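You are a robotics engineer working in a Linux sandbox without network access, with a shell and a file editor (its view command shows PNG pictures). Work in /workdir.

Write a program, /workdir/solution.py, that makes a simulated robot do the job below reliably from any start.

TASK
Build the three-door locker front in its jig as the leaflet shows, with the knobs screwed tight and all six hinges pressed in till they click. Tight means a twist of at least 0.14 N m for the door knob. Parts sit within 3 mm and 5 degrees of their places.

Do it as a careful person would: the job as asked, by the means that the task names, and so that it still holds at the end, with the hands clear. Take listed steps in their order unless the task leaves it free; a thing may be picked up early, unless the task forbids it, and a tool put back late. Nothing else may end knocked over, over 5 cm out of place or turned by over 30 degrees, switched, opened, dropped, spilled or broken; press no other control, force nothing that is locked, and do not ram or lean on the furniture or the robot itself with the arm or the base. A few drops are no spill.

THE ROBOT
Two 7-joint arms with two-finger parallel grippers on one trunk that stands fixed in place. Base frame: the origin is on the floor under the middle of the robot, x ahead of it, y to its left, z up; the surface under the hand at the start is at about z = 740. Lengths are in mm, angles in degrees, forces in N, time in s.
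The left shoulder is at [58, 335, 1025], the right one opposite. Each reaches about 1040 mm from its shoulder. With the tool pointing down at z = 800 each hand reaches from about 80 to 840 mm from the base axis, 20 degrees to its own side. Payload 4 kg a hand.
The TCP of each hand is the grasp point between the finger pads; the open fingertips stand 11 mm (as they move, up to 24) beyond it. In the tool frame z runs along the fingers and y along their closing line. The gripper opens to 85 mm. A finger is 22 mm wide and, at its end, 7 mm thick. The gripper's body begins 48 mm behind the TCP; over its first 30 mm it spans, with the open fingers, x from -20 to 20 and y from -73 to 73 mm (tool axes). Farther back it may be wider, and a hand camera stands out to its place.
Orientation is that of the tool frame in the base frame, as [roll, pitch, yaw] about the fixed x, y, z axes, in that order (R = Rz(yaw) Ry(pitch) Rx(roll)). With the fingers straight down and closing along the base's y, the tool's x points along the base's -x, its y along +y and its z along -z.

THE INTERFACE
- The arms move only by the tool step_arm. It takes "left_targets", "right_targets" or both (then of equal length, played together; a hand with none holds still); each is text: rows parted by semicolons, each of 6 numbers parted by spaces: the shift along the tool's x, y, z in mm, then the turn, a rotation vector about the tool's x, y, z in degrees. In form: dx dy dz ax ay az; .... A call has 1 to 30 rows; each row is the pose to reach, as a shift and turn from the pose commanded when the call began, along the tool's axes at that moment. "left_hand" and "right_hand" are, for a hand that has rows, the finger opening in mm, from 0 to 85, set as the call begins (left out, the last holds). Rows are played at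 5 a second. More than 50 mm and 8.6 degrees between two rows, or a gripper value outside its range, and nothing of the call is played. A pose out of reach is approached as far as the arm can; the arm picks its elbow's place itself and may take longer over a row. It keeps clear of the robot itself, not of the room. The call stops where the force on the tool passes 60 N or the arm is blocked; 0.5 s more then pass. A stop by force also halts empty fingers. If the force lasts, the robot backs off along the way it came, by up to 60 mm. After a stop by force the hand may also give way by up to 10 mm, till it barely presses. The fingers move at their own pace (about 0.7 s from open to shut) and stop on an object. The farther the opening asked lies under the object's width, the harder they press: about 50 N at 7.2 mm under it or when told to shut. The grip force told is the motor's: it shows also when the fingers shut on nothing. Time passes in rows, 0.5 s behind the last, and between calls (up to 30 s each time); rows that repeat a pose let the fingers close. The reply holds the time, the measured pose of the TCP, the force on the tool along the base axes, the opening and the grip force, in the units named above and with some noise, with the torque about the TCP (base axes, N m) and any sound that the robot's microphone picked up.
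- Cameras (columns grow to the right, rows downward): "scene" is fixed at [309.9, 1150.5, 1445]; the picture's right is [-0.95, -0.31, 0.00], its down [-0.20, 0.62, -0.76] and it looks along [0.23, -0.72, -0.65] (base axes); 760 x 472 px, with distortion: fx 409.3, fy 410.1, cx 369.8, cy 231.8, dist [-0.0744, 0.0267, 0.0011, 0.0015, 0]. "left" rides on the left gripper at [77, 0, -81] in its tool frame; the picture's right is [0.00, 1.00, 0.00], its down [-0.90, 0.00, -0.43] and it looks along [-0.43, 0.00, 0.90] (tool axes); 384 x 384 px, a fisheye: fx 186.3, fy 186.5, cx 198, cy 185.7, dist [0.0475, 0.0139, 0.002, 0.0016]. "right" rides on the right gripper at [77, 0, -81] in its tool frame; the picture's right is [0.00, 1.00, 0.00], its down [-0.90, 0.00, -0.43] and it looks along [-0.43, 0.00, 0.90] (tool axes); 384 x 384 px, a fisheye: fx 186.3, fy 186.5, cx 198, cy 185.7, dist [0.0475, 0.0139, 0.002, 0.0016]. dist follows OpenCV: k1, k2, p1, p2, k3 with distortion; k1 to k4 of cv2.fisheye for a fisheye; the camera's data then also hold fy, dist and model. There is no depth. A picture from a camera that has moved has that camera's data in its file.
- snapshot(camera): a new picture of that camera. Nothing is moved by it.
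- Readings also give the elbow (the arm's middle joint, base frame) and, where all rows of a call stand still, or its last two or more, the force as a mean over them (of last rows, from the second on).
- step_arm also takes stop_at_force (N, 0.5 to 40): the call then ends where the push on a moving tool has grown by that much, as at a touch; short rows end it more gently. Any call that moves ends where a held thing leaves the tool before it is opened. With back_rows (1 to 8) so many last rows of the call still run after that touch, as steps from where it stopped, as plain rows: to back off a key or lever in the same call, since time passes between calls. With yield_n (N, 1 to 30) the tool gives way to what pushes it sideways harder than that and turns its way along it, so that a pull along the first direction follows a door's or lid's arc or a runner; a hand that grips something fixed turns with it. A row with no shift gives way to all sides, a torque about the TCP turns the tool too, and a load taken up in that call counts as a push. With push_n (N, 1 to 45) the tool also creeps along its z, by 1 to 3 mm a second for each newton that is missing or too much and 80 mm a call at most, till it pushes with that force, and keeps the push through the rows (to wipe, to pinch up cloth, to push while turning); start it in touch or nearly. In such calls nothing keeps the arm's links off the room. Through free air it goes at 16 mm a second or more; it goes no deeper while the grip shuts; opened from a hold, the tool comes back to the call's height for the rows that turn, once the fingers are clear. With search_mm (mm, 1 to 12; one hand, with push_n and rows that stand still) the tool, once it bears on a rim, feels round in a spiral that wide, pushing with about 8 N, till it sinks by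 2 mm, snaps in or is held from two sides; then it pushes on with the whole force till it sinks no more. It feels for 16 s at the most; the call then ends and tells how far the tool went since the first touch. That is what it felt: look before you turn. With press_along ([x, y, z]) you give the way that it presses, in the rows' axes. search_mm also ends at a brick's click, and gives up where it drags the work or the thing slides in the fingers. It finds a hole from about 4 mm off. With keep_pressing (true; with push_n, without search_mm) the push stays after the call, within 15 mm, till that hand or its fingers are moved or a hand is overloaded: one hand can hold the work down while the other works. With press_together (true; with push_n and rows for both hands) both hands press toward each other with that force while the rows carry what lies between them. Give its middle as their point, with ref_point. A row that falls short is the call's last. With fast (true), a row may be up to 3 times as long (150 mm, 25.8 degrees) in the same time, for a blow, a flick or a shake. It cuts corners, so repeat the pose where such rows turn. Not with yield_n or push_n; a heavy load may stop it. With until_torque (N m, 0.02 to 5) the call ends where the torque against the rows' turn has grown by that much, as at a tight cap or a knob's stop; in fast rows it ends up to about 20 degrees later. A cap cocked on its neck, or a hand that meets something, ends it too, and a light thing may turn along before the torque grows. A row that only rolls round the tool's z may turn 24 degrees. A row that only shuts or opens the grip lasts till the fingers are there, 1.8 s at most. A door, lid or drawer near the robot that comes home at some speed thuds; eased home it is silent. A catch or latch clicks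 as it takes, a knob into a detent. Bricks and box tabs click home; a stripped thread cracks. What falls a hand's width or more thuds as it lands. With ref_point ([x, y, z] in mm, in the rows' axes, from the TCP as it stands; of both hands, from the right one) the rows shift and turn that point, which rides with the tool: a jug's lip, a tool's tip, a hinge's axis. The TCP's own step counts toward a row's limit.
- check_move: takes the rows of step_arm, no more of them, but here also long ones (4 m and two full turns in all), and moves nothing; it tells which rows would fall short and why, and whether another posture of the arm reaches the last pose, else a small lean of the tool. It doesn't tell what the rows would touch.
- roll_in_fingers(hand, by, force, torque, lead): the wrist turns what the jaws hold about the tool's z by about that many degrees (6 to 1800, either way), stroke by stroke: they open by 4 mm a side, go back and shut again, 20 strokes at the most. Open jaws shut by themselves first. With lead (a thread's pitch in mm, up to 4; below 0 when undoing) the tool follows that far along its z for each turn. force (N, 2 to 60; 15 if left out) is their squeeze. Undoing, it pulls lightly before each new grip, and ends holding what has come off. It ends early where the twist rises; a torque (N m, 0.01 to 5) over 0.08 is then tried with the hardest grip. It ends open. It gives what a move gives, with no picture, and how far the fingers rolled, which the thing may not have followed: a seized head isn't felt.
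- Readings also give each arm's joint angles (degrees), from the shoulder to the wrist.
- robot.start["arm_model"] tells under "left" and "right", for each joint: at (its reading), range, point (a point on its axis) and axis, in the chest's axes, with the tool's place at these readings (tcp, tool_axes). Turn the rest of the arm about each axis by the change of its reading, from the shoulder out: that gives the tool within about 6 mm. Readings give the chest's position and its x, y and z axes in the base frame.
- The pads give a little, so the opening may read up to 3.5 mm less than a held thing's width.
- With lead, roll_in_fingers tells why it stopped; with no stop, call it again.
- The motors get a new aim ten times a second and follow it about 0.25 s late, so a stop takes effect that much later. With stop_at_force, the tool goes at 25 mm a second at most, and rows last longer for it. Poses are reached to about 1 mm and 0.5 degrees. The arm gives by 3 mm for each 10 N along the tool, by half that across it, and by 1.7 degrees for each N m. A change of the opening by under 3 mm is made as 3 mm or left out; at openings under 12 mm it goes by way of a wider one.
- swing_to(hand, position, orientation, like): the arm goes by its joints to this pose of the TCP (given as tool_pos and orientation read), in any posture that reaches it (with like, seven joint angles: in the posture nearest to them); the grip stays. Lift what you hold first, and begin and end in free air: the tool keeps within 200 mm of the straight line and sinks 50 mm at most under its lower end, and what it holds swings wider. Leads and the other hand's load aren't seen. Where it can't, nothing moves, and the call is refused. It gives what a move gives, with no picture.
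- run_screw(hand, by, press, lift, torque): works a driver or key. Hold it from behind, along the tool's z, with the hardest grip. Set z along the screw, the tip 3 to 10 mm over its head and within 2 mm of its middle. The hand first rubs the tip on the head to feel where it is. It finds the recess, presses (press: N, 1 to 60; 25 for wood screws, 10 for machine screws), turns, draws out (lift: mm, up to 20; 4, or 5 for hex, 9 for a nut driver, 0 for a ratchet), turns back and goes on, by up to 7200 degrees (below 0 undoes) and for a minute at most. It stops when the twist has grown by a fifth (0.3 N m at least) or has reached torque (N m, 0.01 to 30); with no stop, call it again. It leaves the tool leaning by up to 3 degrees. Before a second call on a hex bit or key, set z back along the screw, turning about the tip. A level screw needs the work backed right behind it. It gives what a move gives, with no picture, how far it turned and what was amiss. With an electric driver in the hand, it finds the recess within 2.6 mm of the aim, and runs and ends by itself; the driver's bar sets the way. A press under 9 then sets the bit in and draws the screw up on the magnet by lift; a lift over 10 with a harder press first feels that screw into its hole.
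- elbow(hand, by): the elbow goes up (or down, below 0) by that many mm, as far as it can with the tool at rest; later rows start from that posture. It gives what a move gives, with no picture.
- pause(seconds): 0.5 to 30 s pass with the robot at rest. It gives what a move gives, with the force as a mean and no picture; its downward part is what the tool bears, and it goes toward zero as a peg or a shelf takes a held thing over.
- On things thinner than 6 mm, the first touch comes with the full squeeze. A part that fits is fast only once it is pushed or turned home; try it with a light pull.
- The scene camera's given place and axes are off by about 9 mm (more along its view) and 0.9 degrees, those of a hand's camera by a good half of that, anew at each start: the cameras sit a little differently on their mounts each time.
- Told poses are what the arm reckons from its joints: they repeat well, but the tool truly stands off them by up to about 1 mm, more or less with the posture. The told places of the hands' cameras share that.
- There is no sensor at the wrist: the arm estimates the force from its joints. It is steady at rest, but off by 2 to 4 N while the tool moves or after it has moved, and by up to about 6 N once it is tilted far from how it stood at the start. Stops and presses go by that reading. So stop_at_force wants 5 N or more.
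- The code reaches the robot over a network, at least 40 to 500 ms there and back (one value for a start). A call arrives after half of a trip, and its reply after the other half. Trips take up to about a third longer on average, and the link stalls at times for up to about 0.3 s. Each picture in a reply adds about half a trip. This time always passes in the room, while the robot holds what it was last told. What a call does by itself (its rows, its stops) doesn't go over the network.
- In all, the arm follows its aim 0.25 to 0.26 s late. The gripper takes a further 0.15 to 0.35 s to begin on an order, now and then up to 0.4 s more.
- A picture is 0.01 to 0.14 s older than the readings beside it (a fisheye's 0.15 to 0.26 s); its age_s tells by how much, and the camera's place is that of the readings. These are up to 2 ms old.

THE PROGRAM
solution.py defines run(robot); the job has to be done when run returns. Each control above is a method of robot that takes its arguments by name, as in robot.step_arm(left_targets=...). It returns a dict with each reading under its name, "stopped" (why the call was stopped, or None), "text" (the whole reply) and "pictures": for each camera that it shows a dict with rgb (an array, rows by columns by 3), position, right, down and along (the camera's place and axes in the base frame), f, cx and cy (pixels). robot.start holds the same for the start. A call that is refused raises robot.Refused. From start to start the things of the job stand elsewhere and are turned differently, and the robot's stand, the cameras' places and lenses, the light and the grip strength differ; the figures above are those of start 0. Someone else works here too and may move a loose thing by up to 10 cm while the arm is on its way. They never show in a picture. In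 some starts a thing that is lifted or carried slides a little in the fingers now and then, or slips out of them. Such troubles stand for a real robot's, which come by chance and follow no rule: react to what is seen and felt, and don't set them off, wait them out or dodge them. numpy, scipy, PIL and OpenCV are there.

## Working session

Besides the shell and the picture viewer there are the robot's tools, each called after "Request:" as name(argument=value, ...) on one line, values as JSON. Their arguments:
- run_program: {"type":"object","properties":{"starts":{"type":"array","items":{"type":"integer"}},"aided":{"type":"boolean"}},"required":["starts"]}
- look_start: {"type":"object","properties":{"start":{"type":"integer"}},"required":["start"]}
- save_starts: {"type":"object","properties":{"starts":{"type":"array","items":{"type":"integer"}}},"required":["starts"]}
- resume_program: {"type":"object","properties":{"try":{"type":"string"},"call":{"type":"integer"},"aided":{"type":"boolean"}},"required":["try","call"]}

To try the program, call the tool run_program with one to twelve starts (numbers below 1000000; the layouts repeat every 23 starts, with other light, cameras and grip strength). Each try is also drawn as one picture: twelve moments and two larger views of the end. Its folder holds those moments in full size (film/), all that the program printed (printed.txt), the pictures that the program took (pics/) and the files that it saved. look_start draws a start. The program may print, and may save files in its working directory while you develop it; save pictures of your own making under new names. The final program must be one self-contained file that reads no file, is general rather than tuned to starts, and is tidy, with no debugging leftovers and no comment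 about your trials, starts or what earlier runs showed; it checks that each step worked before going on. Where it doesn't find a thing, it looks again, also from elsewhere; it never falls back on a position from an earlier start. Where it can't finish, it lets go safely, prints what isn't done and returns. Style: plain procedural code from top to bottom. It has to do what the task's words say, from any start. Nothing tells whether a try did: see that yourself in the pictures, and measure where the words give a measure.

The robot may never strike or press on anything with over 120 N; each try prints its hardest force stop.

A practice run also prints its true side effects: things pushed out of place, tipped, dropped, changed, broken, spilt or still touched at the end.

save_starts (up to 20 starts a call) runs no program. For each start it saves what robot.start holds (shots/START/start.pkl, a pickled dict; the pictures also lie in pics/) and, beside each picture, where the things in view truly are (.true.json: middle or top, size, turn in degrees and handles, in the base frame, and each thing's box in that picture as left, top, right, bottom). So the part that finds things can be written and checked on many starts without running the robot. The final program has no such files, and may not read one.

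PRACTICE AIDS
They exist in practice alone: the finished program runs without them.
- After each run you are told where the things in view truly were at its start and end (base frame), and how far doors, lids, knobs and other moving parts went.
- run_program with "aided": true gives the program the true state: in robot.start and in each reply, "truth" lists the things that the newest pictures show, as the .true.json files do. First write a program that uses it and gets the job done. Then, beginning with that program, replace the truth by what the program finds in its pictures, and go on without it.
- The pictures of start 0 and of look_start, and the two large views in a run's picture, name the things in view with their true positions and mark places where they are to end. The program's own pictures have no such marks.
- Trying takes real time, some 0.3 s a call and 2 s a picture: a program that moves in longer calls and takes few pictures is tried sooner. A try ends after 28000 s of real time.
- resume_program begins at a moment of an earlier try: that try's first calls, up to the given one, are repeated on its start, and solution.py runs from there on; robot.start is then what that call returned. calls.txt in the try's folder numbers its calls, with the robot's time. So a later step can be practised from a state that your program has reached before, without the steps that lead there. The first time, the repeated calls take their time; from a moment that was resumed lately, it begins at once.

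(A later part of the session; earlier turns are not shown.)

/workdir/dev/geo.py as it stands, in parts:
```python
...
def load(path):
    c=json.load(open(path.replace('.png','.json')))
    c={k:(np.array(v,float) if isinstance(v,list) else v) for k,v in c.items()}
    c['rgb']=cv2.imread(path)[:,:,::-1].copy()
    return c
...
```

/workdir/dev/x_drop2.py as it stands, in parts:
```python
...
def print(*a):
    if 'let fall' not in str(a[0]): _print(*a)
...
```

Request:
run_program(starts=[690,691,692,693,694,695,696,697,698,699,700])

```text
start 690: the program ran to its end; ended at 1868 s after 633 calls; force stops 0; side effects: none; picture: runs/033_start690/film.png
truly, at the start (base frame, mm): plain rail middle [321.0, 298.0, 749.0], turned -90.0 degrees; drilled rail middle [397.0, 233.0, 749.0], turned -90.0 degrees; stile middle [732.0, 708.0, 749.0], turned -174.0 degrees; stile middle [711.0, 468.0, 749.0], turned 10.0 degrees; stile middle [720.0, 168.0, 749.0], turned -18.0 degrees; stile middle [886.0, -20.0, 749.0], turned 89.0 degrees; locker door middle [380.0, 738.0, 777.0], turned -88.0 degrees; locker door middle [570.0, 738.0, 777.0], turned -93.0 degrees; locker door middle [540.0, -218.0, 777.0], turned -88.0 degrees; door knob middle [766.0, -160.0, 753.0], turned -52.0 degrees; door knob middle [762.0, -97.0, 753.0], turned -121.0 degrees; door knob middle [662.0, -323.0, 753.0], turned -86.0 degrees; knock-in hinge middle [325.0, -156.0, 755.0], turned -90.0 degrees; knock-in hinge middle [325.0, -218.0, 755.0], turned -90.0 degrees; knock-in hinge middle [325.0, -280.0, 755.0], turned -90.0 degrees; knock-in hinge middle [399.0, -156.0, 755.0], turned -90.0 degrees
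truly, at the end (base frame, mm): plain rail middle [457.0, 261.0, 758.0], turned -90.0 degrees; drilled rail middle [643.0, 260.0, 758.0], turned -90.0 degrees; stile middle [549.0, -34.0, 758.0], turned 90.0 degrees; stile middle [550.0, 555.0, 758.0], turned 90.0 degrees; stile middle [550.0, 359.0, 758.0], turned -90.0 degrees; stile middle [549.0, 162.0, 758.0], turned 90.0 degrees; locker door middle [550.0, 261.0, 763.0], turned -90.0 degrees; locker door middle [550.0, 457.0, 763.0], turned -90.0 degrees; locker door middle [550.0, 64.0, 763.0], turned -90.0 degrees; door knob middle [504.0, 457.0, 780.0], turned -51.0 degrees; door knob middle [504.0, 261.0, 780.0], turned -123.0 degrees; door knob middle [504.0, 64.0, 780.0], turned -85.0 degrees; knock-in hinge middle [625.0, 408.0, 768.0], turned -89.0 degrees; knock-in hinge middle [625.0, 504.0, 768.0], turned -89.0 degrees; knock-in hinge middle [625.0, 308.0, 768.0], turned -90.0 degrees; knock-in hinge middle [625.0, 212.0, 768.0], turned -89.0 degrees
Setback: the left hand did not get where it was sent (stopped in row 5 (left hand): the held thing left the tool; the commanded pose is now the measured one).
Setback: the jig's edges are not to be seen.
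Setback: the fingers missed a knob.
The locker front is built.

start 691: the program ran to its end; ended at 1706 s after 540 calls; force stops 0; side effects: none; picture: runs/033_start691/film.png
truly, at the start (base frame, mm): plain rail middle [264.0, 342.0, 749.0], turned -90.0 degrees; drilled rail middle [326.0, 288.0, 749.0], turned -89.0 degrees; stile middle [715.0, 807.0, 749.0], turned 129.0 degrees; stile middle [653.0, 456.0, 749.0], turned -3.0 degrees; stile middle [666.0, 129.0, 749.0], turned -6.0 degrees; stile middle [766.0, -146.0, 749.0], turned -5.0 degrees; locker door middle [330.0, 788.0, 777.0], turned -88.0 degrees; locker door middle [520.0, 788.0, 777.0], turned -93.0 degrees; locker door middle [490.0, -168.0, 777.0], turned -88.0 degrees; door knob middle [687.0, -128.0, 753.0], turned -57.0 degrees; door knob middle [607.0, -154.0, 753.0], turned -78.0 degrees; door knob middle [661.0, -233.0, 753.0], turned -122.0 degrees; knock-in hinge middle [275.0, -106.0, 755.0], turned -90.0 degrees; knock-in hinge middle [275.0, -168.0, 755.0], turned -90.0 degrees; knock-in hinge middle [275.0, -230.0, 755.0], turned -90.0 degrees; knock-in hinge middle [349.0, -106.0, 755.0], turned -90.0 degrees
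truly, at the end (base frame, mm): plain rail middle [406.0, 311.0, 758.0], turned -90.0 degrees; drilled rail middle [593.0, 310.0, 758.0], turned -90.0 degrees; stile middle [499.0, 605.0, 758.0], turned 90.0 degrees; stile middle [499.0, 408.0, 758.0], turned -90.0 degrees; stile middle [500.0, 212.0, 758.0], turned -90.0 degrees; stile middle [499.0, 16.0, 758.0], turned -90.0 degrees; locker door middle [500.0, 311.0, 763.0], turned -90.0 degrees; locker door middle [500.0, 506.0, 763.0], turned -90.0 degrees; locker door middle [501.0, 115.0, 763.0], turned -90.0 degrees; door knob middle [454.0, 506.0, 780.0], turned -59.0 degrees; door knob middle [455.0, 115.0, 780.0], turned -78.0 degrees; door knob middle [454.0, 311.0, 780.0], turned -121.0 degrees; knock-in hinge middle [575.0, 358.0, 768.0], turned -90.0 degrees; knock-in hinge middle [575.0, 458.0, 768.0], turned -89.0 degrees; knock-in hinge middle [575.0, 554.0, 768.0], turned -91.0 degrees; knock-in hinge middle [575.0, 262.0, 768.0], turned -90.0 degrees
Setback: a hinge did not come up with the fingers.
The locker front is built.

start 692: the program ran to its end; ended at 866 s after 482 calls; force stops 0; side effects: none; picture: runs/033_start692/film.png
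truly, at the start (base frame, mm): plain rail middle [366.0, 325.0, 749.0], turned -90.0 degrees; drilled rail middle [436.0, 332.0, 749.0], turned -88.0 degrees; stile middle [889.0, 758.0, 749.0], turned -13.0 degrees; stile middle [764.0, 469.0, 749.0], turned 4.0 degrees; stile middle [753.0, 195.0, 749.0], turned 4.0 degrees; stile middle [815.0, -112.0, 749.0], turned -174.0 degrees; locker door middle [430.0, 788.0, 777.0], turned -88.0 degrees; locker door middle [620.0, 788.0, 777.0], turned -93.0 degrees; locker door middle [590.0, -168.0, 777.0], turned -88.0 degrees; door knob middle [746.0, -81.0, 753.0], turned -105.0 degrees; door knob middle [723.0, -167.0, 753.0], turned -94.0 degrees; door knob middle [718.0, -273.0, 753.0], turned -101.0 degrees; knock-in hinge middle [375.0, -106.0, 755.0], turned -90.0 degrees; knock-in hinge middle [375.0, -168.0, 755.0], turned -90.0 degrees; knock-in hinge middle [375.0, -230.0, 755.0], turned -90.0 degrees; knock-in hinge middle [449.0, -106.0, 755.0], turned -90.0 degrees
truly, at the end (base frame, mm): plain rail middle [507.0, 311.0, 758.0], turned -90.0 degrees; drilled rail middle [693.0, 310.0, 758.0], turned -90.0 degrees; stile middle [834.0, 800.0, 758.0], turned 169.0 degrees; stile middle [600.0, 408.0, 758.0], turned 90.0 degrees; stile middle [600.0, 213.0, 758.0], turned 90.0 degrees; stile middle [601.0, 16.0, 758.0], turned -90.0 degrees; locker door middle [430.0, 788.0, 777.0], turned -88.0 degrees; locker door middle [620.0, 788.0, 777.0], turned -93.0 degrees; locker door middle [590.0, -168.0, 777.0], turned -88.0 degrees; door knob middle [746.0, -81.0, 753.0], turned -105.0 degrees; door knob middle [723.0, -167.0, 753.0], turned -94.0 degrees; door knob middle [718.0, -273.0, 753.0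], turned -101.0 degrees; knock-in hinge middle [375.0, -106.0, 755.0], turned -90.0 degrees; knock-in hinge middle [375.0, -168.0, 755.0], turned -90.0 degrees; knock-in hinge middle [375.0, -230.0, 755.0], turned -90.0 degrees; knock-in hinge middle [449.0, -106.0, 755.0], turned -90.0 degrees
Setback: no loose stile is to be seen.
Setback: no loose stile is to be seen.
Setback: no loose stile is to be seen.
Stopped: 1 of the 4 stiles could not be fitted. Not done: stiles, doors, knobs, hinges.

start 693: the program ran to its end; ended at 1537 s after 522 calls; force stops 0; side effects: none; picture: runs/033_start693/film.png
truly, at the start (base frame, mm): plain rail middle [300.0, 289.0, 749.0], turned -92.0 degrees; drilled rail middle [376.0, 223.0, 749.0], turned 92.0 degrees; stile middle [806.0, 652.0, 749.0], turned -35.0 degrees; stile middle [716.0, 389.0, 749.0], turned 3.0 degrees; stile middle [706.0, 148.0, 749.0], turned 3.0 degrees; stile middle [817.0, -200.0, 749.0], turned -10.0 degrees; locker door middle [380.0, 738.0, 777.0], turned -88.0 degrees; locker door middle [570.0, 738.0, 777.0], turned -93.0 degrees; locker door middle [540.0, -218.0, 777.0], turned -88.0 degrees; door knob middle [704.0, -50.0, 753.0], turned -106.0 degrees; door knob middle [681.0, -224.0, 753.0], turned -163.0 degrees; door knob middle [713.0, -152.0, 753.0], turned -94.0 degrees; knock-in hinge middle [325.0, -156.0, 755.0], turned -90.0 degrees; knock-in hinge middle [325.0, -218.0, 755.0], turned -90.0 degrees; knock-in hinge middle [325.0, -280.0, 755.0], turned -90.0 degrees; knock-in hinge middle [399.0, -156.0, 755.0], turned -90.0 degrees
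truly, at the end (base frame, mm): plain rail middle [457.0, 260.0, 758.0], turned -90.0 degrees; drilled rail middle [643.0, 260.0, 758.0], turned -90.0 degrees; stile middle [551.0, 555.0, 758.0], turned -90.0 degrees; stile middle [551.0, 358.0, 758.0], turned 90.0 degrees; stile middle [550.0, -34.0, 758.0], turned 90.0 degrees; stile middle [549.0, 162.0, 758.0], turned -90.0 degrees; locker door middle [551.0, 260.0, 763.0], turned -90.0 degrees; locker door middle [550.0, 457.0, 763.0], turned -90.0 degrees; locker door middle [551.0, 64.0, 763.0], turned -90.0 degrees; door knob middle [504.0, 457.0, 780.0], turned -107.0 degrees; door knob middle [505.0, 64.0, 780.0], turned -162.0 degrees; door knob middle [505.0, 260.0, 780.0], turned -94.0 degrees; knock-in hinge middle [625.0, 308.0, 768.0], turned -90.0 degrees; knock-in hinge middle [625.0, 504.0, 768.0], turned -90.0 degrees; knock-in hinge middle [625.0, 408.0, 768.0], turned -90.0 degrees; knock-in hinge middle [625.0, 212.0, 768.0], turned -90.0 degrees
The locker front is built.

start 694: the program ran to its end; ended at 1738 s after 561 calls; force stops 0; side effects: none; picture: runs/033_start694/film.png
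truly, at the start (base frame, mm): plain rail middle [343.0, 185.0, 749.0], turned -91.0 degrees; drilled rail middle [427.0, 146.0, 749.0], turned -87.0 degrees; stile middle [904.0, 558.0, 749.0], turned -65.0 degrees; stile middle [764.0, 330.0, 749.0], turned 12.0 degrees; stile middle [762.0, -21.0, 749.0], turned 0.0 degrees; stile middle [916.0, -260.0, 749.0], turned -123.0 degrees; locker door middle [430.0, 638.0, 777.0], turned -88.0 degrees; locker door middle [620.0, 638.0, 777.0], turned -93.0 degrees; locker door middle [590.0, -318.0, 777.0], turned -88.0 degrees; door knob middle [758.0, -177.0, 753.0], turned -100.0 degrees; door knob middle [726.0, -261.0, 753.0], turned 96.0 degrees; door knob middle [768.0, -325.0, 753.0], turned 6.0 degrees; knock-in hinge middle [375.0, -256.0, 755.0], turned -90.0 degrees; knock-in hinge middle [375.0, -318.0, 755.0], turned -90.0 degrees; knock-in hinge middle [375.0, -380.0, 755.0], turned -90.0 degrees; knock-in hinge middle [449.0, -256.0, 755.0], turned -90.0 degrees
truly, at the end (base frame, mm): plain rail middle [507.0, 161.0, 758.0], turned -90.0 degrees; drilled rail middle [693.0, 160.0, 758.0], turned -90.0 degrees; stile middle [600.0, -134.0, 758.0], turned -90.0 degrees; stile middle [600.0, 455.0, 758.0], turned 90.0 degrees; stile middle [600.0, 259.0, 758.0], turned -90.0 degrees; stile middle [599.0, 62.0, 758.0], turned -90.0 degrees; locker door middle [600.0, 357.0, 763.0], turned -90.0 degrees; locker door middle [600.0, 161.0, 763.0], turned -90.0 degrees; locker door middle [600.0, -36.0, 763.0], turned -90.0 degrees; door knob middle [554.0, 161.0, 780.0], turned -100.0 degrees; door knob middle [554.0, -36.0, 780.0], turned 98.0 degrees; door knob middle [554.0, 357.0, 780.0], turned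 5.0 degrees; knock-in hinge middle [675.0, 404.0, 768.0], turned -89.0 degrees; knock-in hinge middle [675.0, 308.0, 768.0], turned -91.0 degrees; knock-in hinge middle [675.0, 12.0, 768.0], turned -90.0 degrees; knock-in hinge middle [675.0, 208.0, 768.0], turned -89.0 degrees
Setback: the jig's edges are not to be seen.
Setback: the jig's edges are not to be seen.
Setback: the left hand did not get where it was sent (stopped in row 5 (left hand): the held thing left the tool; the commanded pose is now the measured one).
The locker front is built.

start 695: the program ran to its end; ended at 1789 s after 553 calls; force stops 0; side effects: none; picture: runs/033_start695/film.png
truly, at the start (base frame, mm): plain rail middle [256.0, 182.0, 749.0], turned -90.0 degrees; drilled rail middle [324.0, 229.0, 749.0], turned -91.0 degrees; stile middle [757.0, 574.0, 749.0], turned -140.0 degrees; stile middle [674.0, 334.0, 749.0], turned -2.0 degrees; stile middle [678.0, 82.0, 749.0], turned 2.0 degrees; stile middle [741.0, -144.0, 749.0], turned -85.0 degrees; locker door middle [330.0, 688.0, 777.0], turned -88.0 degrees; locker door middle [520.0, 688.0, 777.0], turned -93.0 degrees; locker door middle [490.0, -268.0, 777.0], turned -88.0 degrees; door knob middle [695.0, -222.0, 753.0], turned -75.0 degrees; door knob middle [611.0, -219.0, 753.0], turned -78.0 degrees; door knob middle [631.0, -358.0, 753.0], turned -109.0 degrees; knock-in hinge middle [275.0, -206.0, 755.0], turned -90.0 degrees; knock-in hinge middle [275.0, -268.0, 755.0], turned -90.0 degrees; knock-in hinge middle [275.0, -330.0, 755.0], turned -90.0 degrees; knock-in hinge middle [349.0, -206.0, 755.0], turned -90.0 degrees
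truly, at the end (base frame, mm): plain rail middle [407.0, 211.0, 758.0], turned -90.0 degrees; drilled rail middle [593.0, 210.0, 758.0], turned -90.0 degrees; stile middle [499.0, 505.0, 758.0], turned -90.0 degrees; stile middle [500.0, 308.0, 758.0], turned -90.0 degrees; stile middle [500.0, 112.0, 758.0], turned 90.0 degrees; stile middle [500.0, -84.0, 758.0], turned -90.0 degrees; locker door middle [500.0, 210.0, 763.0], turned -90.0 degrees; locker door middle [500.0, 406.0, 763.0], turned -90.0 degrees; locker door middle [500.0, 14.0, 763.0], turned -90.0 degrees; door knob middle [454.0, 406.0, 780.0], turned -74.0 degrees; door knob middle [454.0, 211.0, 780.0], turned -78.0 degrees; door knob middle [454.0, 14.0, 780.0], turned -108.0 degrees; knock-in hinge middle [575.0, 454.0, 768.0], turned -89.0 degrees; knock-in hinge middle [575.0, 358.0, 768.0], turned -90.0 degrees; knock-in hinge middle [575.0, 258.0, 768.0], turned -90.0 degrees; knock-in hinge middle [575.0, 162.0, 768.0], turned -90.0 degrees
Setback: the fingers met something at a stile.
The locker front is built.

start 696: the program ran to its end; ended at 1720 s after 585 calls; force stops 0; side effects: none; picture: runs/033_start696/film.png
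truly, at the start (base frame, mm): plain rail middle [335.0, 393.0, 749.0], turned -90.0 degrees; drilled rail middle [403.0, 367.0, 749.0], turned -88.0 degrees; stile middle [751.0, 864.0, 749.0], turned -32.0 degrees; stile middle [765.0, 511.0, 749.0], turned -7.0 degrees; stile middle [764.0, 216.0, 749.0], turned 14.0 degrees; stile middle [927.0, -4.0, 749.0], turned -69.0 degrees; locker door middle [430.0, 838.0, 777.0], turned -88.0 degrees; locker door middle [620.0, 838.0, 777.0], turned -93.0 degrees; locker door middle [590.0, -118.0, 777.0], turned -88.0 degrees; door knob middle [774.0, -86.0, 753.0], turned -113.0 degrees; door knob middle [720.0, -40.0, 753.0], turned -86.0 degrees; door knob middle [598.0, -240.0, 753.0], turned -97.0 degrees; knock-in hinge middle [375.0, -56.0, 755.0], turned -90.0 degrees; knock-in hinge middle [375.0, -118.0, 755.0], turned -90.0 degrees; knock-in hinge middle [375.0, -180.0, 755.0], turned -90.0 degrees; knock-in hinge middle [449.0, -56.0, 755.0], turned -90.0 degrees
truly, at the end (base frame, mm): plain rail middle [507.0, 360.0, 758.0], turned -90.0 degrees; drilled rail middle [693.0, 360.0, 758.0], turned -90.0 degrees; stile middle [600.0, 655.0, 758.0], turned -90.0 degrees; stile middle [600.0, 458.0, 758.0], turned -90.0 degrees; stile middle [599.0, 262.0, 758.0], turned 90.0 degrees; stile middle [599.0, 66.0, 758.0], turned -90.0 degrees; locker door middle [600.0, 556.0, 763.0], turned -90.0 degrees; locker door middle [600.0, 360.0, 763.0], turned -90.0 degrees; locker door middle [600.0, 164.0, 763.0], turned -90.0 degrees; door knob middle [554.0, 556.0, 780.0], turned -111.0 degrees; door knob middle [554.0, 361.0, 780.0], turned -88.0 degrees; door knob middle [554.0, 164.0, 780.0], turned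 -100.0 degrees; knock-in hinge middle [675.0, 604.0, 768.0], turned -90.0 degrees; knock-in hinge middle [675.0, 508.0, 768.0], turned -88.0 degrees; knock-in hinge middle [675.0, 408.0, 768.0], turned -89.0 degrees; knock-in hinge middle [675.0, 312.0, 768.0], turned -88.0 degrees
Setback: the left hand did not get where it was sent (stopped in row 5 (left hand): the held thing left the tool; the commanded pose is now the measured one).
Setback: the left hand did not get where it was sent (stopped in row 4 (left hand): the held thing left the tool; the commanded pose is now the measured one).
The locker front is built.

start 697: the program ran to its end; ended at 1629 s after 562 calls; force stops 0; side effects: none; picture: runs/033_start697/film.png
truly, at the start (base frame, mm): plain rail middle [358.0, 260.0, 749.0], turned -90.0 degrees; drilled rail middle [438.0, 273.0, 749.0], turned 92.0 degrees; stile middle [816.0, 640.0, 749.0], turned 21.0 degrees; stile middle [753.0, 399.0, 749.0], turned -179.0 degrees; stile middle [747.0, 60.0, 749.0], turned 0.0 degrees; stile middle [838.0, -189.0, 749.0], turned 35.0 degrees; locker door middle [430.0, 738.0, 777.0], turned -88.0 degrees; locker door middle [620.0, 738.0, 777.0], turned -93.0 degrees; locker door middle [590.0, -218.0, 777.0], turned -88.0 degrees; door knob middle [707.0, -149.0, 753.0], turned -89.0 degrees; door knob middle [719.0, -213.0, 753.0], turned -92.0 degrees; door knob middle [710.0, -311.0, 753.0], turned -66.0 degrees; knock-in hinge middle [375.0, -156.0, 755.0], turned -90.0 degrees; knock-in hinge middle [375.0, -218.0, 755.0], turned -90.0 degrees; knock-in hinge middle [375.0, -280.0, 755.0], turned -90.0 degrees; knock-in hinge middle [449.0, -156.0, 755.0], turned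 -90.0 degrees
truly, at the end (base frame, mm): plain rail middle [507.0, 260.0, 758.0], turned -90.0 degrees; drilled rail middle [693.0, 260.0, 758.0], turned -90.0 degrees; stile middle [600.0, 554.0, 758.0], turned -90.0 degrees; stile middle [600.0, 358.0, 758.0], turned 90.0 degrees; stile middle [601.0, 162.0, 758.0], turned -90.0 degrees; stile middle [600.0, -34.0, 758.0], turned 90.0 degrees; locker door middle [600.0, 260.0, 763.0], turned -90.0 degrees; locker door middle [601.0, 456.0, 763.0], turned -90.0 degrees; locker door middle [601.0, 64.0, 763.0], turned -90.0 degrees; door knob middle [555.0, 456.0, 780.0], turned -89.0 degrees; door knob middle [554.0, 260.0, 780.0], turned -92.0 degrees; door knob middle [555.0, 64.0, 780.0], turned -66.0 degrees; knock-in hinge middle [675.0, 308.0, 768.0], turned -90.0 degrees; knock-in hinge middle [675.0, 408.0, 768.0], turned -89.0 degrees; knock-in hinge middle [675.0, 504.0, 768.0], turned -91.0 degrees; knock-in hinge middle [675.0, 212.0, 768.0], turned -90.0 degrees
The locker front is built.

start 698: the program ran to its end; ended at 1687 s after 617 calls; force stops 0; side effects: none; picture: runs/033_start698/film.png
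truly, at the start (base frame, mm): plain rail middle [302.0, 331.0, 749.0], turned 87.0 degrees; drilled rail middle [398.0, 309.0, 749.0], turned -90.0 degrees; stile middle [792.0, 739.0, 749.0], turned 19.0 degrees; stile middle [705.0, 454.0, 749.0], turned 6.0 degrees; stile middle [726.0, 210.0, 749.0], turned -3.0 degrees; stile middle [773.0, -134.0, 749.0], turned 29.0 degrees; locker door middle [380.0, 788.0, 777.0], turned -88.0 degrees; locker door middle [570.0, 788.0, 777.0], turned -93.0 degrees; locker door middle [540.0, -168.0, 777.0], turned -88.0 degrees; door knob middle [660.0, -85.0, 753.0], turned 72.0 degrees; door knob middle [656.0, -157.0, 753.0], turned -144.0 degrees; door knob middle [669.0, -274.0, 753.0], turned -113.0 degrees; knock-in hinge middle [325.0, -106.0, 755.0], turned -90.0 degrees; knock-in hinge middle [325.0, -168.0, 755.0], turned -90.0 degrees; knock-in hinge middle [325.0, -230.0, 755.0], turned -90.0 degrees; knock-in hinge middle [399.0, -106.0, 755.0], turned -90.0 degrees
truly, at the end (base frame, mm): plain rail middle [456.0, 311.0, 758.0], turned 90.0 degrees; drilled rail middle [643.0, 310.0, 758.0], turned -90.0 degrees; stile middle [549.0, 605.0, 758.0], turned -90.0 degrees; stile middle [550.0, 408.0, 758.0], turned 90.0 degrees; stile middle [550.0, 212.0, 758.0], turned 90.0 degrees; stile middle [551.0, 16.0, 758.0], turned 90.0 degrees; locker door middle [550.0, 310.0, 763.0], turned -90.0 degrees; locker door middle [550.0, 506.0, 763.0], turned -90.0 degrees; locker door middle [550.0, 114.0, 763.0], turned -90.0 degrees; door knob middle [504.0, 114.0, 780.0], turned 57.0 degrees; door knob middle [504.0, 506.0, 780.0], turned -145.0 degrees; door knob middle [504.0, 310.0, 780.0], turned -35.0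 degrees; knock-in hinge middle [625.0, 458.0, 768.0], turned -92.0 degrees; knock-in hinge middle [625.0, 358.0, 768.0], turned -90.0 degrees; knock-in hinge middle [625.0, 554.0, 768.0], turned -89.0 degrees
Setback: the fingers missed a knob.
Setback: the right hand did not get where it was sent (stopped in row 8 (right hand): the held thing left the tool; the commanded pose is now the measured one).
Setback: the left hand did not get where it was sent (stopped in row 18 (left hand): the held thing left the tool; the commanded pose is now the measured one).
The locker front is built.

start 699: the program ran to its end; ended at 1584 s after 504 calls; force stops 0; side effects: none; picture: runs/033_start699/film.png
truly, at the start (base frame, mm): plain rail middle [242.0, 257.0, 749.0], turned -89.0 degrees; drilled rail middle [332.0, 234.0, 749.0], turned -91.0 degrees; stile middle [756.0, 618.0, 749.0], turned -52.0 degrees; stile middle [668.0, 408.0, 749.0], turned -164.0 degrees; stile middle [665.0, 89.0, 749.0], turned 13.0 degrees; stile middle [791.0, -143.0, 749.0], turned 65.0 degrees; locker door middle [330.0, 738.0, 777.0], turned -88.0 degrees; locker door middle [520.0, 738.0, 777.0], turned -93.0 degrees; locker door middle [490.0, -218.0, 777.0], turned -88.0 degrees; door knob middle [628.0, -152.0, 753.0], turned -74.0 degrees; door knob middle [669.0, -246.0, 753.0], turned -115.0 degrees; door knob middle [601.0, -314.0, 753.0], turned -95.0 degrees; knock-in hinge middle [275.0, -156.0, 755.0], turned -90.0 degrees; knock-in hinge middle [275.0, -218.0, 755.0], turned -90.0 degrees; knock-in hinge middle [275.0, -280.0, 755.0], turned -90.0 degrees; knock-in hinge middle [349.0, -156.0, 755.0], turned -90.0 degrees
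truly, at the end (base frame, mm): plain rail middle [406.0, 261.0, 758.0], turned -90.0 degrees; drilled rail middle [593.0, 260.0, 758.0], turned -90.0 degrees; stile middle [499.0, 555.0, 758.0], turned -90.0 degrees; stile middle [500.0, 358.0, 758.0], turned -90.0 degrees; stile middle [501.0, 162.0, 758.0], turned 90.0 degrees; stile middle [499.0, -34.0, 758.0], turned 90.0 degrees; locker door middle [500.0, 261.0, 763.0], turned -90.0 degrees; locker door middle [500.0, 457.0, 763.0], turned -90.0 degrees; locker door middle [501.0, 65.0, 763.0], turned -90.0 degrees; door knob middle [454.0, 457.0, 780.0], turned -74.0 degrees; door knob middle [454.0, 260.0, 780.0], turned -114.0 degrees; knock-in hinge middle [575.0, 408.0, 768.0], turned -90.0 degrees; knock-in hinge middle [575.0, 504.0, 768.0], turned -91.0 degrees; knock-in hinge middle [575.0, 308.0, 768.0], turned -90.0 degrees; knock-in hinge middle [575.0, 212.0, 768.0], turned -90.0 degrees; knock-in hinge middle [575.0, 112.0, 768.0], turned -90.0 degrees
The locker front is built.

start 700: the program ran to its end; ended at 1560 s after 562 calls; force stops 0; side effects: none; picture: runs/033_start700/film.png
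truly, at the start (base frame, mm): plain rail middle [364.0, 312.0, 749.0], turned -89.0 degrees; drilled rail middle [448.0, 310.0, 749.0], turned -90.0 degrees; stile middle [882.0, 662.0, 749.0], turned -90.0 degrees; stile middle [750.0, 430.0, 749.0], turned 3.0 degrees; stile middle [791.0, 146.0, 749.0], turned 2.0 degrees; stile middle [881.0, -115.0, 749.0], turned -171.0 degrees; locker door middle [430.0, 788.0, 777.0], turned -88.0 degrees; locker door middle [620.0, 788.0, 777.0], turned -93.0 degrees; locker door middle [590.0, -168.0, 777.0], turned -88.0 degrees; door knob middle [597.0, -56.0, 753.0], turned -88.0 degrees; door knob middle [738.0, -61.0, 753.0], turned -71.0 degrees; door knob middle [727.0, -158.0, 753.0], turned -102.0 degrees; knock-in hinge middle [375.0, -106.0, 755.0], turned -90.0 degrees; knock-in hinge middle [375.0, -168.0, 755.0], turned -90.0 degrees; knock-in hinge middle [375.0, -230.0, 755.0], turned -90.0 degrees; knock-in hinge middle [449.0, -106.0, 755.0], turned -90.0 degrees
truly, at the end (base frame, mm): plain rail middle [507.0, 310.0, 758.0], turned -90.0 degrees; drilled rail middle [693.0, 310.0, 758.0], turned -90.0 degrees; stile middle [600.0, 16.0, 758.0], turned -90.0 degrees; stile middle [599.0, 604.0, 758.0], turned -90.0 degrees; stile middle [600.0, 212.0, 758.0], turned 90.0 degrees; stile middle [599.0, 408.0, 758.0], turned -90.0 degrees; locker door middle [600.0, 310.0, 763.0], turned -90.0 degrees; locker door middle [600.0, 505.0, 763.0], turned -90.0 degrees; locker door middle [600.0, 114.0, 763.0], turned -90.0 degrees; door knob middle [554.0, 310.0, 780.0], turned -72.0 degrees; door knob middle [554.0, 505.0, 780.0], turned -71.0 degrees; door knob middle [554.0, 114.0, 780.0], turned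 -101.0 degrees; knock-in hinge middle [675.0, 458.0, 768.0], turned -89.0 degrees; knock-in hinge middle [675.0, 358.0, 768.0], turned -89.0 degrees; knock-in hinge middle [675.0, 554.0, 768.0], turned -90.0 degrees; knock-in hinge middle [675.0, 262.0, 768.0], turned -91.0 degrees
The locker front is built.
```

View /workdir/runs/033_start692/film.png

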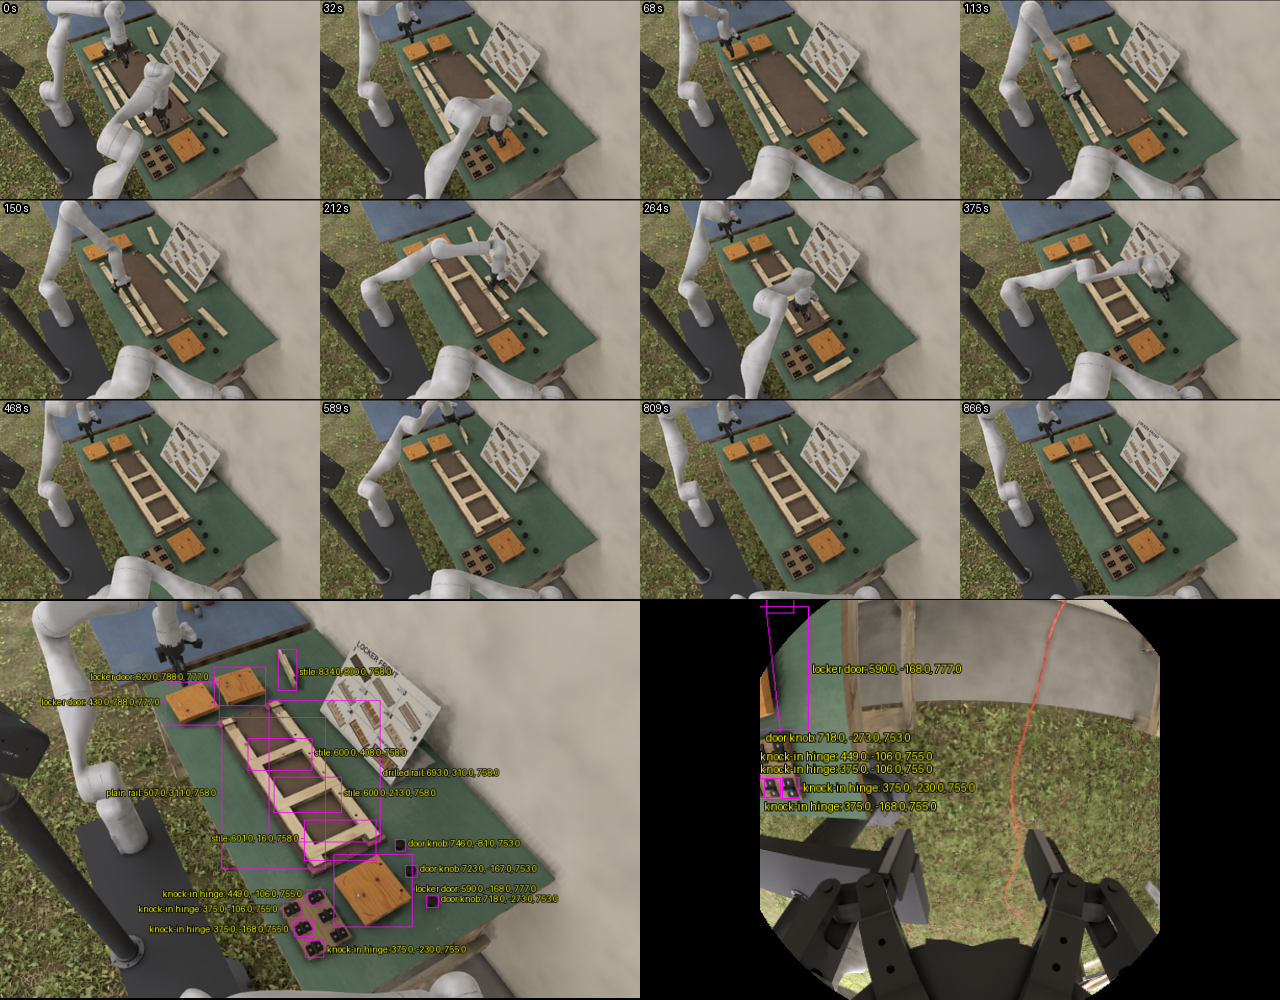

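```bash
cd /workdir; ls runs/033_start692 runs/033_start692/film; ls runs/033_start692/pics | wc -l; ls runs/033_start692/pics | head -5; sed -n 150,235p runs/033_start692/calls.txt | cut -c1-210
```

```text
runs/033_start692:
calls.txt
film
film.png
pics
printed.txt
solution.py

runs/033_start692/film:
00_0s.png
01_32s.png
02_68s.png
03_113s.png
04_150s.png
05_212s.png
06_264s.png
07_375s.png
08_468s.png
09_589s.png
10_809s.png
11_866s.png
390
000_left.json
000_left.png
000_right.json
000_right.png
000_scene.json
150 268.8 s step_arm
151 271.2 s step_arm
152 272.9 s step_arm
153 274.6 s step_arm
154 275.6 s step_arm
155 275.6 s snapshot
156 279.7 s step_arm
157 280.7 s step_arm
158 280.7 s snapshot
159 281.8 s step_arm
160 285.2 s step_arm
161 286.4 s step_arm
162 287.5 s step_arm
163 289.3 s step_arm
164 289.4 s snapshot
165 299.1 s step_arm
166 302.9 s step_arm
167 302.9 s snapshot
168 304.9 s step_arm
169 308.1 s step_arm
170 312.7 s step_arm
171 314.0 s step_arm
172 316.6 s step_arm
173 316.7 s snapshot
174 319.1 s step_arm
175 319.2 s snapshot
176 321.0 s step_arm
177 321.1 s snapshot
178 323.2 s step_arm
179 323.3 s snapshot
180 328.2 s step_arm
181 331.5 s step_arm
182 331.6 s snapshot
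183 334.0 s step_arm
184 334.1 s snapshot
185 337.7 s step_arm
186 341.9 s step_arm
187 342.0 s snapshot
188 344.4 s step_arm
189 344.5 s snapshot
190 347.7 s step_arm
191 347.8 s snapshot
192 350.1 s step_arm
193 350.2 s snapshot
194 354.7 s step_arm
195 354.7 s snapshot
196 356.5 s step_arm
197 356.6 s snapshot
198 358.6 s step_arm
199 358.6 s snapshot
200 366.6 s step_arm
201 366.7 s snapshot
202 368.6 s step_arm
203 368.7 s snapshot
204 370.5 s step_arm
205 370.6 s snapshot
206 374.6 s step_arm
207 374.6 s snapshot
208 376.2 s step_arm
209 376.3 s snapshot
210 378.2 s step_arm
211 378.3 s snapshot
212 384.8 s step_arm
213 384.9 s snapshot
214 387.5 s step_arm
215 387.6 s snapshot
216 389.8 s step_arm
217 389.9 s snapshot
218 392.3 s step_arm
219 392.3 s snapshot
220 396.7 s step_arm
221 399.7 s step_arm
222 399.8 s snapshot
223 402.0 s step_arm
224 402.0 s snapshot
225 405.6 s step_arm
226 410.4 s step_arm
227 410.5 s snapshot
228 412.9 s step_arm
229 412.9 s snapshot
230 415.4 s step_arm
231 415.4 s snapshot
232 418.0 s step_arm
233 418.1 s snapshot
234 420.4 s step_arm
235 425.2 s step_arm
```

```bash
cd /workdir; ls runs/033_start692/pics | grep png | sed -n 50,72p | tr '\n' ' '; python3 - <<'EOF'
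import cv2,glob,json,numpy as np
fs=sorted(glob.glob('/workdir/runs/033_start692/pics/*.png'))
print(len(fs))
for f in fs[52:68]:
    j=json.load(open(f[:-4]+'.json')); print(f.split('/')[-1],j.get('position'),j.get('along'))
EOF
```

```text
183_right.png 187_right.png 193_right.png 197_left.png 204_left.png 206_left.png 208_left.png 210_left.png 213_right.png 216_right.png 219_left.png 221_left.png 223_left.png 225_left.png 228_left.png 230_left.png 232_left.png 234_left.png 236_left.png 238_left.png 241_left.png 243_left.png 245_left.png 195
197_left.png [836.3, 664.4, 954.1] [0.1443, 0.0463, -0.9885]
204_left.png [818.9, 761.5, 1011.8] [-0.0231, -0.0127, -0.9996]
206_left.png [864.2, 689.6, 959.2] [-0.0192, -0.0169, -0.9997]
208_left.png [810.7, 797.1, 959.9] [-0.0223, -0.0141, -0.9996]
210_left.png [738.3, 894.0, 958.9] [-0.0222, -0.0112, -0.9997]
213_right.png [521.7, -230.5, 1120.4] [-0.4344, 0.0004, -0.9008]
216_right.png [753.0, -200.9, 1139.7] [-0.1775, -0.0002, -0.9841]
219_left.png [522.6, 229.5, 1122.2] [-0.4306, 0.0032, -0.9025]
221_left.png [752.9, 252.7, 1140.1] [-0.1797, -0.005, -0.9837]
223_left.png [693.9, 639.8, 1140.5] [-0.1795, 0.002, -0.9837]
225_left.png [521.5, 680.8, 1122.7] [-0.4275, -0.0006, -0.9041]
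228_left.png [865.6, 684.3, 958.9] [-0.0199, -0.0097, -0.9998]
230_left.png [812.2, 794.1, 959.2] [-0.0245, -0.0156, -0.9996]
232_left.png [740.2, 892.6, 959.0] [-0.0251, -0.0136, -0.9996]
234_left.png [881.7, 18.6, 957.1] [-0.0238, 0.0116, -0.9996]
236_left.png [914.7, 129.4, 973.5] [-0.0259, 0.0044, -0.9996]
```

```bash
cd /workdir; python3 - <<'EOF'
import cv2,numpy as np
P='/workdir/runs/033_start692/pics/'
ims=[cv2.resize(cv2.imread(P+f'{n}_left.png'),None,fx=1.6,fy=1.6,interpolation=cv2.INTER_CUBIC) for n in (197,204,206,208,210,223)]
cv2.imwrite('m.png',np.vstack([np.hstack(ims[:3]),np.hstack(ims[3:])]))
EOF
grep -hE "step stile drag|dragged|examined stile" runs/0[23]*_start*/notes.txt | cut -c1-170 | grep -A2 "drag " | head -120
```

```text
[167 t258 v59] step stile drag left 26.00 [819.75 698.28] [767.75 608.22] 0.00
[172 t273 v60] dragged [-52.01 -89.16] [-52.1 -90.  -15.6] [-1.   1.8 -0.5]
[181 t283 v64] examined stile [795.1  640.32] [793.28 640.93 758.  ] 0.00 0.84
[181 t283 v64] step stile drag left 18.00 [793.28 640.93] [773.28 606.29] 0.00
[186 t295 v65] dragged [-20.35 -34.52] [-18.6 -30.6   0.3] [-0.2  3.9  8.9]
[196 t306 v69] examined stile [780.1  613.32] [778.58 613.   758.  ] 0.00 0.99
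--
[109 t231 v36] step stile drag right 18.00 [ 845.25 -198.46] [ 826.62 -268.  ] 0.00
[115 t252 v37] dragged [-18.27 -69.06] [-16.5 -69.5   0.1] [0.4 0.5 8.1]
[125 t268 v41] examined stile [ 826.24 -266.96] [ 826.86 -268.47  758.  ] 0.00 0.99
[125 t268 v41] step stile drag left 18.00 [853.85 333.68] [822.94 341.96] 0.00
[131 t292 v42] dragged [-31.88   7.83] [-31.4   6.4  -5.8] [-1.3 -1.2  4.8]
[140 t306 v46] examined stile [844.24 336.04] [844.81 336.46 758.  ] 0.00 0.87
[140 t306 v46] step stile drag left 18.00 [844.81 336.46] [824.03 348.46] 0.00
[145 t321 v47] dragged [-20.6   12.04] [-18.7  10.6  -0.1] [0.2 0.6 7.1]
[155 t336 v51] examined stile [826.24 345.04] [827.08 345.99 758.  ] 0.00 0.90
[220 t486 v65] step stile drag right 42.00 [ 973.24 -184.5 ] [ 829.24 -184.5 ] 0.00
[227 t515 v66] dragged [-142.97   -0.46] [-144.2   -1.5  -13.1] [ 0.2 -0.9  4.5]
[236 t530 v70] examined stile [ 889.24 -185.96] [ 888.39 -185.72  758.  ] 0.00 0.99
[236 t530 v70] step stile drag right 26.00 [ 888.39 -185.72] [ 811.11 -206.43] 0.00
[241 t547 v71] dragged [-77.5  -20.94] [-76.7 -20.9 -18. ] [1.3 0.6 3.8]
[250 t562 v75] examined stile [ 868.24 -188.96] [ 868.88 -188.41  758.  ] 0.00 0.96
[250 t562 v75] step stile drag right 26.00 [ 868.88 -188.41] [827.46 -33.86] 0.00
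[255 t581 v76] dragged [-41.09 154.71] [-41.  156.    0.2] [-2.9 -0.8  7.5]
[265 t596 v80] examined stile [826.24 -32.96] [826.91 -33.06 758.  ] 0.00 0.96
[148 t264 v46] step stile drag left 26.00 [853.51 659.84] [714.41 622.57] 0.00
[154 t285 v47] dragged [-139.92  -37.13] [-140.9  -36.8  -17.4] [1.6 0.1 1.2]
[163 t297 v51] examined stile [751.33 640.4 ] [752.38 638.94 758.  ] 0.00 0.96
[110 t191 v36] step stile drag right 18.00 [ 845.55 -196.86] [ 826.91 -266.41] 0.00
[116 t209 v37] dragged [-18.14 -68.26] [-16.6 -66.2   0. ] [0.6 2.  7.6]
[126 t221 v41] examined stile [ 827.3  -262.99] [ 828.27 -263.86  758.  ] 0.00 0.93
[126 t221 v41] step stile drag left 18.00 [855.26 336.38] [823.26 336.38] 0.00
[132 t240 v42] dragged [-32.57   0.42] [-29.3  -0.5  -0.3] [ 2.6 -1.   7.8]
[142 t253 v46] examined stile [821.3  340.01] [822.61 338.25 758.  ] 0.00 0.99
--
[212 t382 v63] step stile drag right 42.00 [ 973.29 -182.63] [ 821.29 -182.63] 0.00
[218 t405 v64] dragged [-151.7     1.43] [-152.6    0.5   -5.2] [0.6 2.3 2.4]
[227 t417 v68] examined stile [ 851.3  -184.99] [ 850.4  -186.93  758.  ] 0.00 0.99
[163 t362 v48] step stile drag left 43.00 [888.15 760.21] [792.15 760.21] 0.00
[169 t386 v49] dragged [-97.3    2.04] [-92.3   2.2   0.1] [ 4.8 -4.2  6.3]
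[179 t401 v53] examined stile [792.59 765.15] [793.32 765.04 758.  ] 0.00 0.78
--
[130 t228 v41] step stile drag left 18.00 [815.01 642.1 ] [759.01 642.1 ] 0.00
[135 t242 v42] dragged [-56.46   0.97] [-56.2  -0.3  -6.7] [ 0.7 -1.9  4.1]
[144 t253 v46] examined stile [788.79 644.11] [787.62 644.63 758.  ] 0.00 0.84
[144 t253 v46] step stile drag left 18.00 [787.62 644.63] [755.62 589.21] 0.00
[149 t266 v47] dragged [-32.26 -55.44] [-29.1 -56.9   0.5] [ 1.3 -1.1  8.7]
[159 t278 v51] examined stile [758.79 593.11] [760.18 590.88 758.  ] 0.00 0.97
[153 t265 v46] step stile drag left 26.00 [792.18 738.82] [707.32 653.96] 0.00
[158 t281 v47] dragged [-84.92 -85.04] [-85.7 -84.7  -7.9] [0.3 1.5 0.2]
[167 t291 v51] examined stile [722.36 674.99] [722.81 675.8  758.  ] 0.00 0.97
[159 t340 v48] step stile drag right 26.00 [ 879.88 -114.48] [789.82 -62.48] 0.00
[165 t364 v49] dragged [-91.17  52.27] [-88.7  50.  -17.9] [-0.3 -3.3  3.9]
[175 t379 v53] examined stile [839.41 -75.29] [839.59 -75.69 758.  ] 0.00 0.90
[175 t379 v53] step stile drag right 26.00 [839.59 -75.69] [783.02 -19.12] 0.00
[180 t396 v54] dragged [-56.79  56.87] [-52.1  55.    0.4] [ 1.9 -1.4  7.7]
[190 t412 v58] examined stile [782.41 -18.29] [783.14 -19.24 758.  ] 0.00 0.99
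--
[147 t262 v47] step stile drag left 26.00 [819.64 696.48] [762.83 687.82] 0.00
[152 t280 v48] dragged [-100.95  -10.18    0.  ] [-96.9  -7.7  -2.9] [ 0.7  0.  14.8]
[162 t294 v52] examined stile [758.31 694.02] [756.96 692.92 758.  ] 0.00 0.94
--
[170 t327 v52] step stile drag left 26.00 [854.15 659.41] [796.75 656.91] 0.00
[176 t351 v53] dragged [-102.87    1.16    0.  ] [-100.1    4.4   -1.7] [-0.9  0.6 15. ]
[186 t364 v57] examined stile [792.66 672.9 ] [791.63 659.56 758.  ] 0.00 0.99
--
[166 t336 v49] step stile drag right 26.00 [ 882.64 -113.72] [ 820.15 -105.35] 0.00
[172 t362 v50] dragged [-108.92   21.17    0.  ] [-104.3   21.8   -2.8] [ 6.9 -1.2 11.5]
[182 t375 v54] examined stile [812.35 -96.2 ] [ 811.17 -100.89  758.  ] 0.00 0.99
[131 t259 v41] step stile drag left 26.00 [819.3  697.74] [762.51 688.97] 0.00
[136 t280 v42] dragged [-101.63   -9.44    0.  ] [-96.9  -6.6  -2.8] [ 2.5  1.1 14.7]
[146 t294 v46] examined stile [756.21 697.45] [756.31 694.81 758.  ] 0.00 0.95
--
[149 t318 v51] step stile drag right 18.00 [ 845.11 -198.1 ] [ 816.29 -201.12] 0.00
[155 t339 v52] dragged [-51.21  -2.91  -0.  ] [-46.3  -0.6  -1.2] [ 0.8 -0.4 13.4]
[165 t354 v56] examined stile [ 808.71 -201.21] [ 809.04 -200.73  758.  ] 0.00 0.79
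[198 t420 v63] step stile drag left 18.00 [854.54 334.65] [831.55 337.81] 0.00
[204 t442 v64] dragged [-41.24   7.2    0.  ] [-36.9   5.7  -2.6] [ 2.1  0.1 12.1]
[214 t456 v68] examined stile [829.71 341.79] [828.2  341.59 758.  ] 0.00 0.99
[245 t517 v75] step stile drag right 34.00 [ 973.   -183.95] [ 915.8  -157.41] 0.00
[251 t543 v76] dragged [-97.39  54.04   0.  ] [-92.4  56.2  -3.4] [ 0.3 -2.3 14.9]
[261 t557 v80] examined stile [ 919.71 -144.21] [ 918.18 -144.8   758.  ] 0.00 0.95
[154 t295 v46] step stile drag left 26.00 [854.21 660.41] [796.81 657.94] 0.00
[160 t321 v47] dragged [-101.85    2.16    0.  ] [-98.3   4.1  -2.8] [-0.5 -0.9 14.5]
[170 t333 v51] examined stile [801.66 675.96] [799.42 664.42 758.  ] 0.00 0.99
--
[251 t571 v98] step stile drag right 18.00 [ 845.15 -197.92] [ 816.33 -200.96] 0.00
[257 t594 v99] dragged [-51.46  -2.5    0.  ] [-47.5  -0.8  -0.6] [ 4.2 -0.8 12.6]
[267 t610 v103] examined stile [ 814.68 -195.29] [ 813.71 -196.73  758.  ] 0.00 0.98
--
[333 t762 v126] step stile drag left 18.00 [855.   334.46] [832.02 337.67] 0.00
[338 t782 v127] dragged [-40.13   7.07   0.  ] [-34.8   4.6  -2. ] [ 4.  -2.3 12.8]
[348 t798 v131] examined stile [835.68 338.71] [834.6  338.69 758.  ] 0.00 0.99
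--
[840 t2129 v235] step stile drag right 34.00 [ 972.86 -183.92] [ 915.63 -157.45] 0.00
[846 t2156 v236] dragged [-97.42  53.69   0.  ] [-93.1  55.1  -3. ] [ 3.3  0.9 13.4]
[856 t2172 v240] examined stile [ 919.68 -150.29] [ 919.77 -149.22  758.  ] 0.00 0.99
--
[252 t469 v82] step stile drag left 35.00 [889.84 757.81] [847.95 777.2 ] 0.00
[257 t495 v83] dragged [-75.53  39.69   0.  ] [-71.8  44.6  -1.3] [-1.7  0.2 14.9]
[267 t507 v87] examined stile [846.17 795.01] [846.04 796.02 758.  ] 0.00 0.98
--
[152 t344 v55] step stile drag right 18.00 [ 844.91 -197.84] [ 816.09 -200.86] 0.00
[158 t365 v56] dragged [-51.07  -2.84   0.  ] [-45.8  -2.2  -2. ] [ 4.6  1.  13.2]
[168 t382 v60] examined stile [ 814.58 -195.29] [ 814.53 -196.19  758.  ] 0.00 0.95
--
[204 t463 v69] step stile drag left 18.00 [854.5  334.12] [831.52 337.32] 0.00
[209 t488 v70] dragged [-40.86   6.76   0.  ] [-36.2   5.5  -2.6] [-2.  -1.8 14.6]
[219 t504 v74] examined stile [829.58 341.71] [829.58 340.29 758.  ] 0.00 0.90
--
[258 t588 v85] step stile drag right 34.00 [ 972.44 -183.88] [ 915.24 -157.37] 0.00
[264 t618 v86] dragged [-97.92  54.     0.  ] [-94.1  53.1  -3.1] [ 3.2 -0.6 13.2]
[274 t634 v90] examined stile [ 919.58 -150.29] [ 920.06 -150.06  758.  ] 0.00 0.99
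--
[250 t469 v78] step stile drag left 35.00 [889.15 757.62] [847.22 776.9 ] 0.00
[255 t492 v79] dragged [-74.79  38.85   0.  ] [-67.   33.4 -18.2] [ 2.7 -6.8  9.6]
[265 t504 v83] examined stile [846.17 807.26] [847.44 805.23 758.  ] 0.00 0.98
[265 t504 v83] step stile drag left 34.00 [847.44 805.23] [790.42 812.27] 0.00
[270 t522 v84] dragged [-100.43   18.52   -0.  ] [-93.6  19.5  -3.6] [ 5.8 -0.7 14.9]
[280 t535 v88] examined stile [774.17 828.26] [772.53 829.02 758.  ] 0.00 0.99
```

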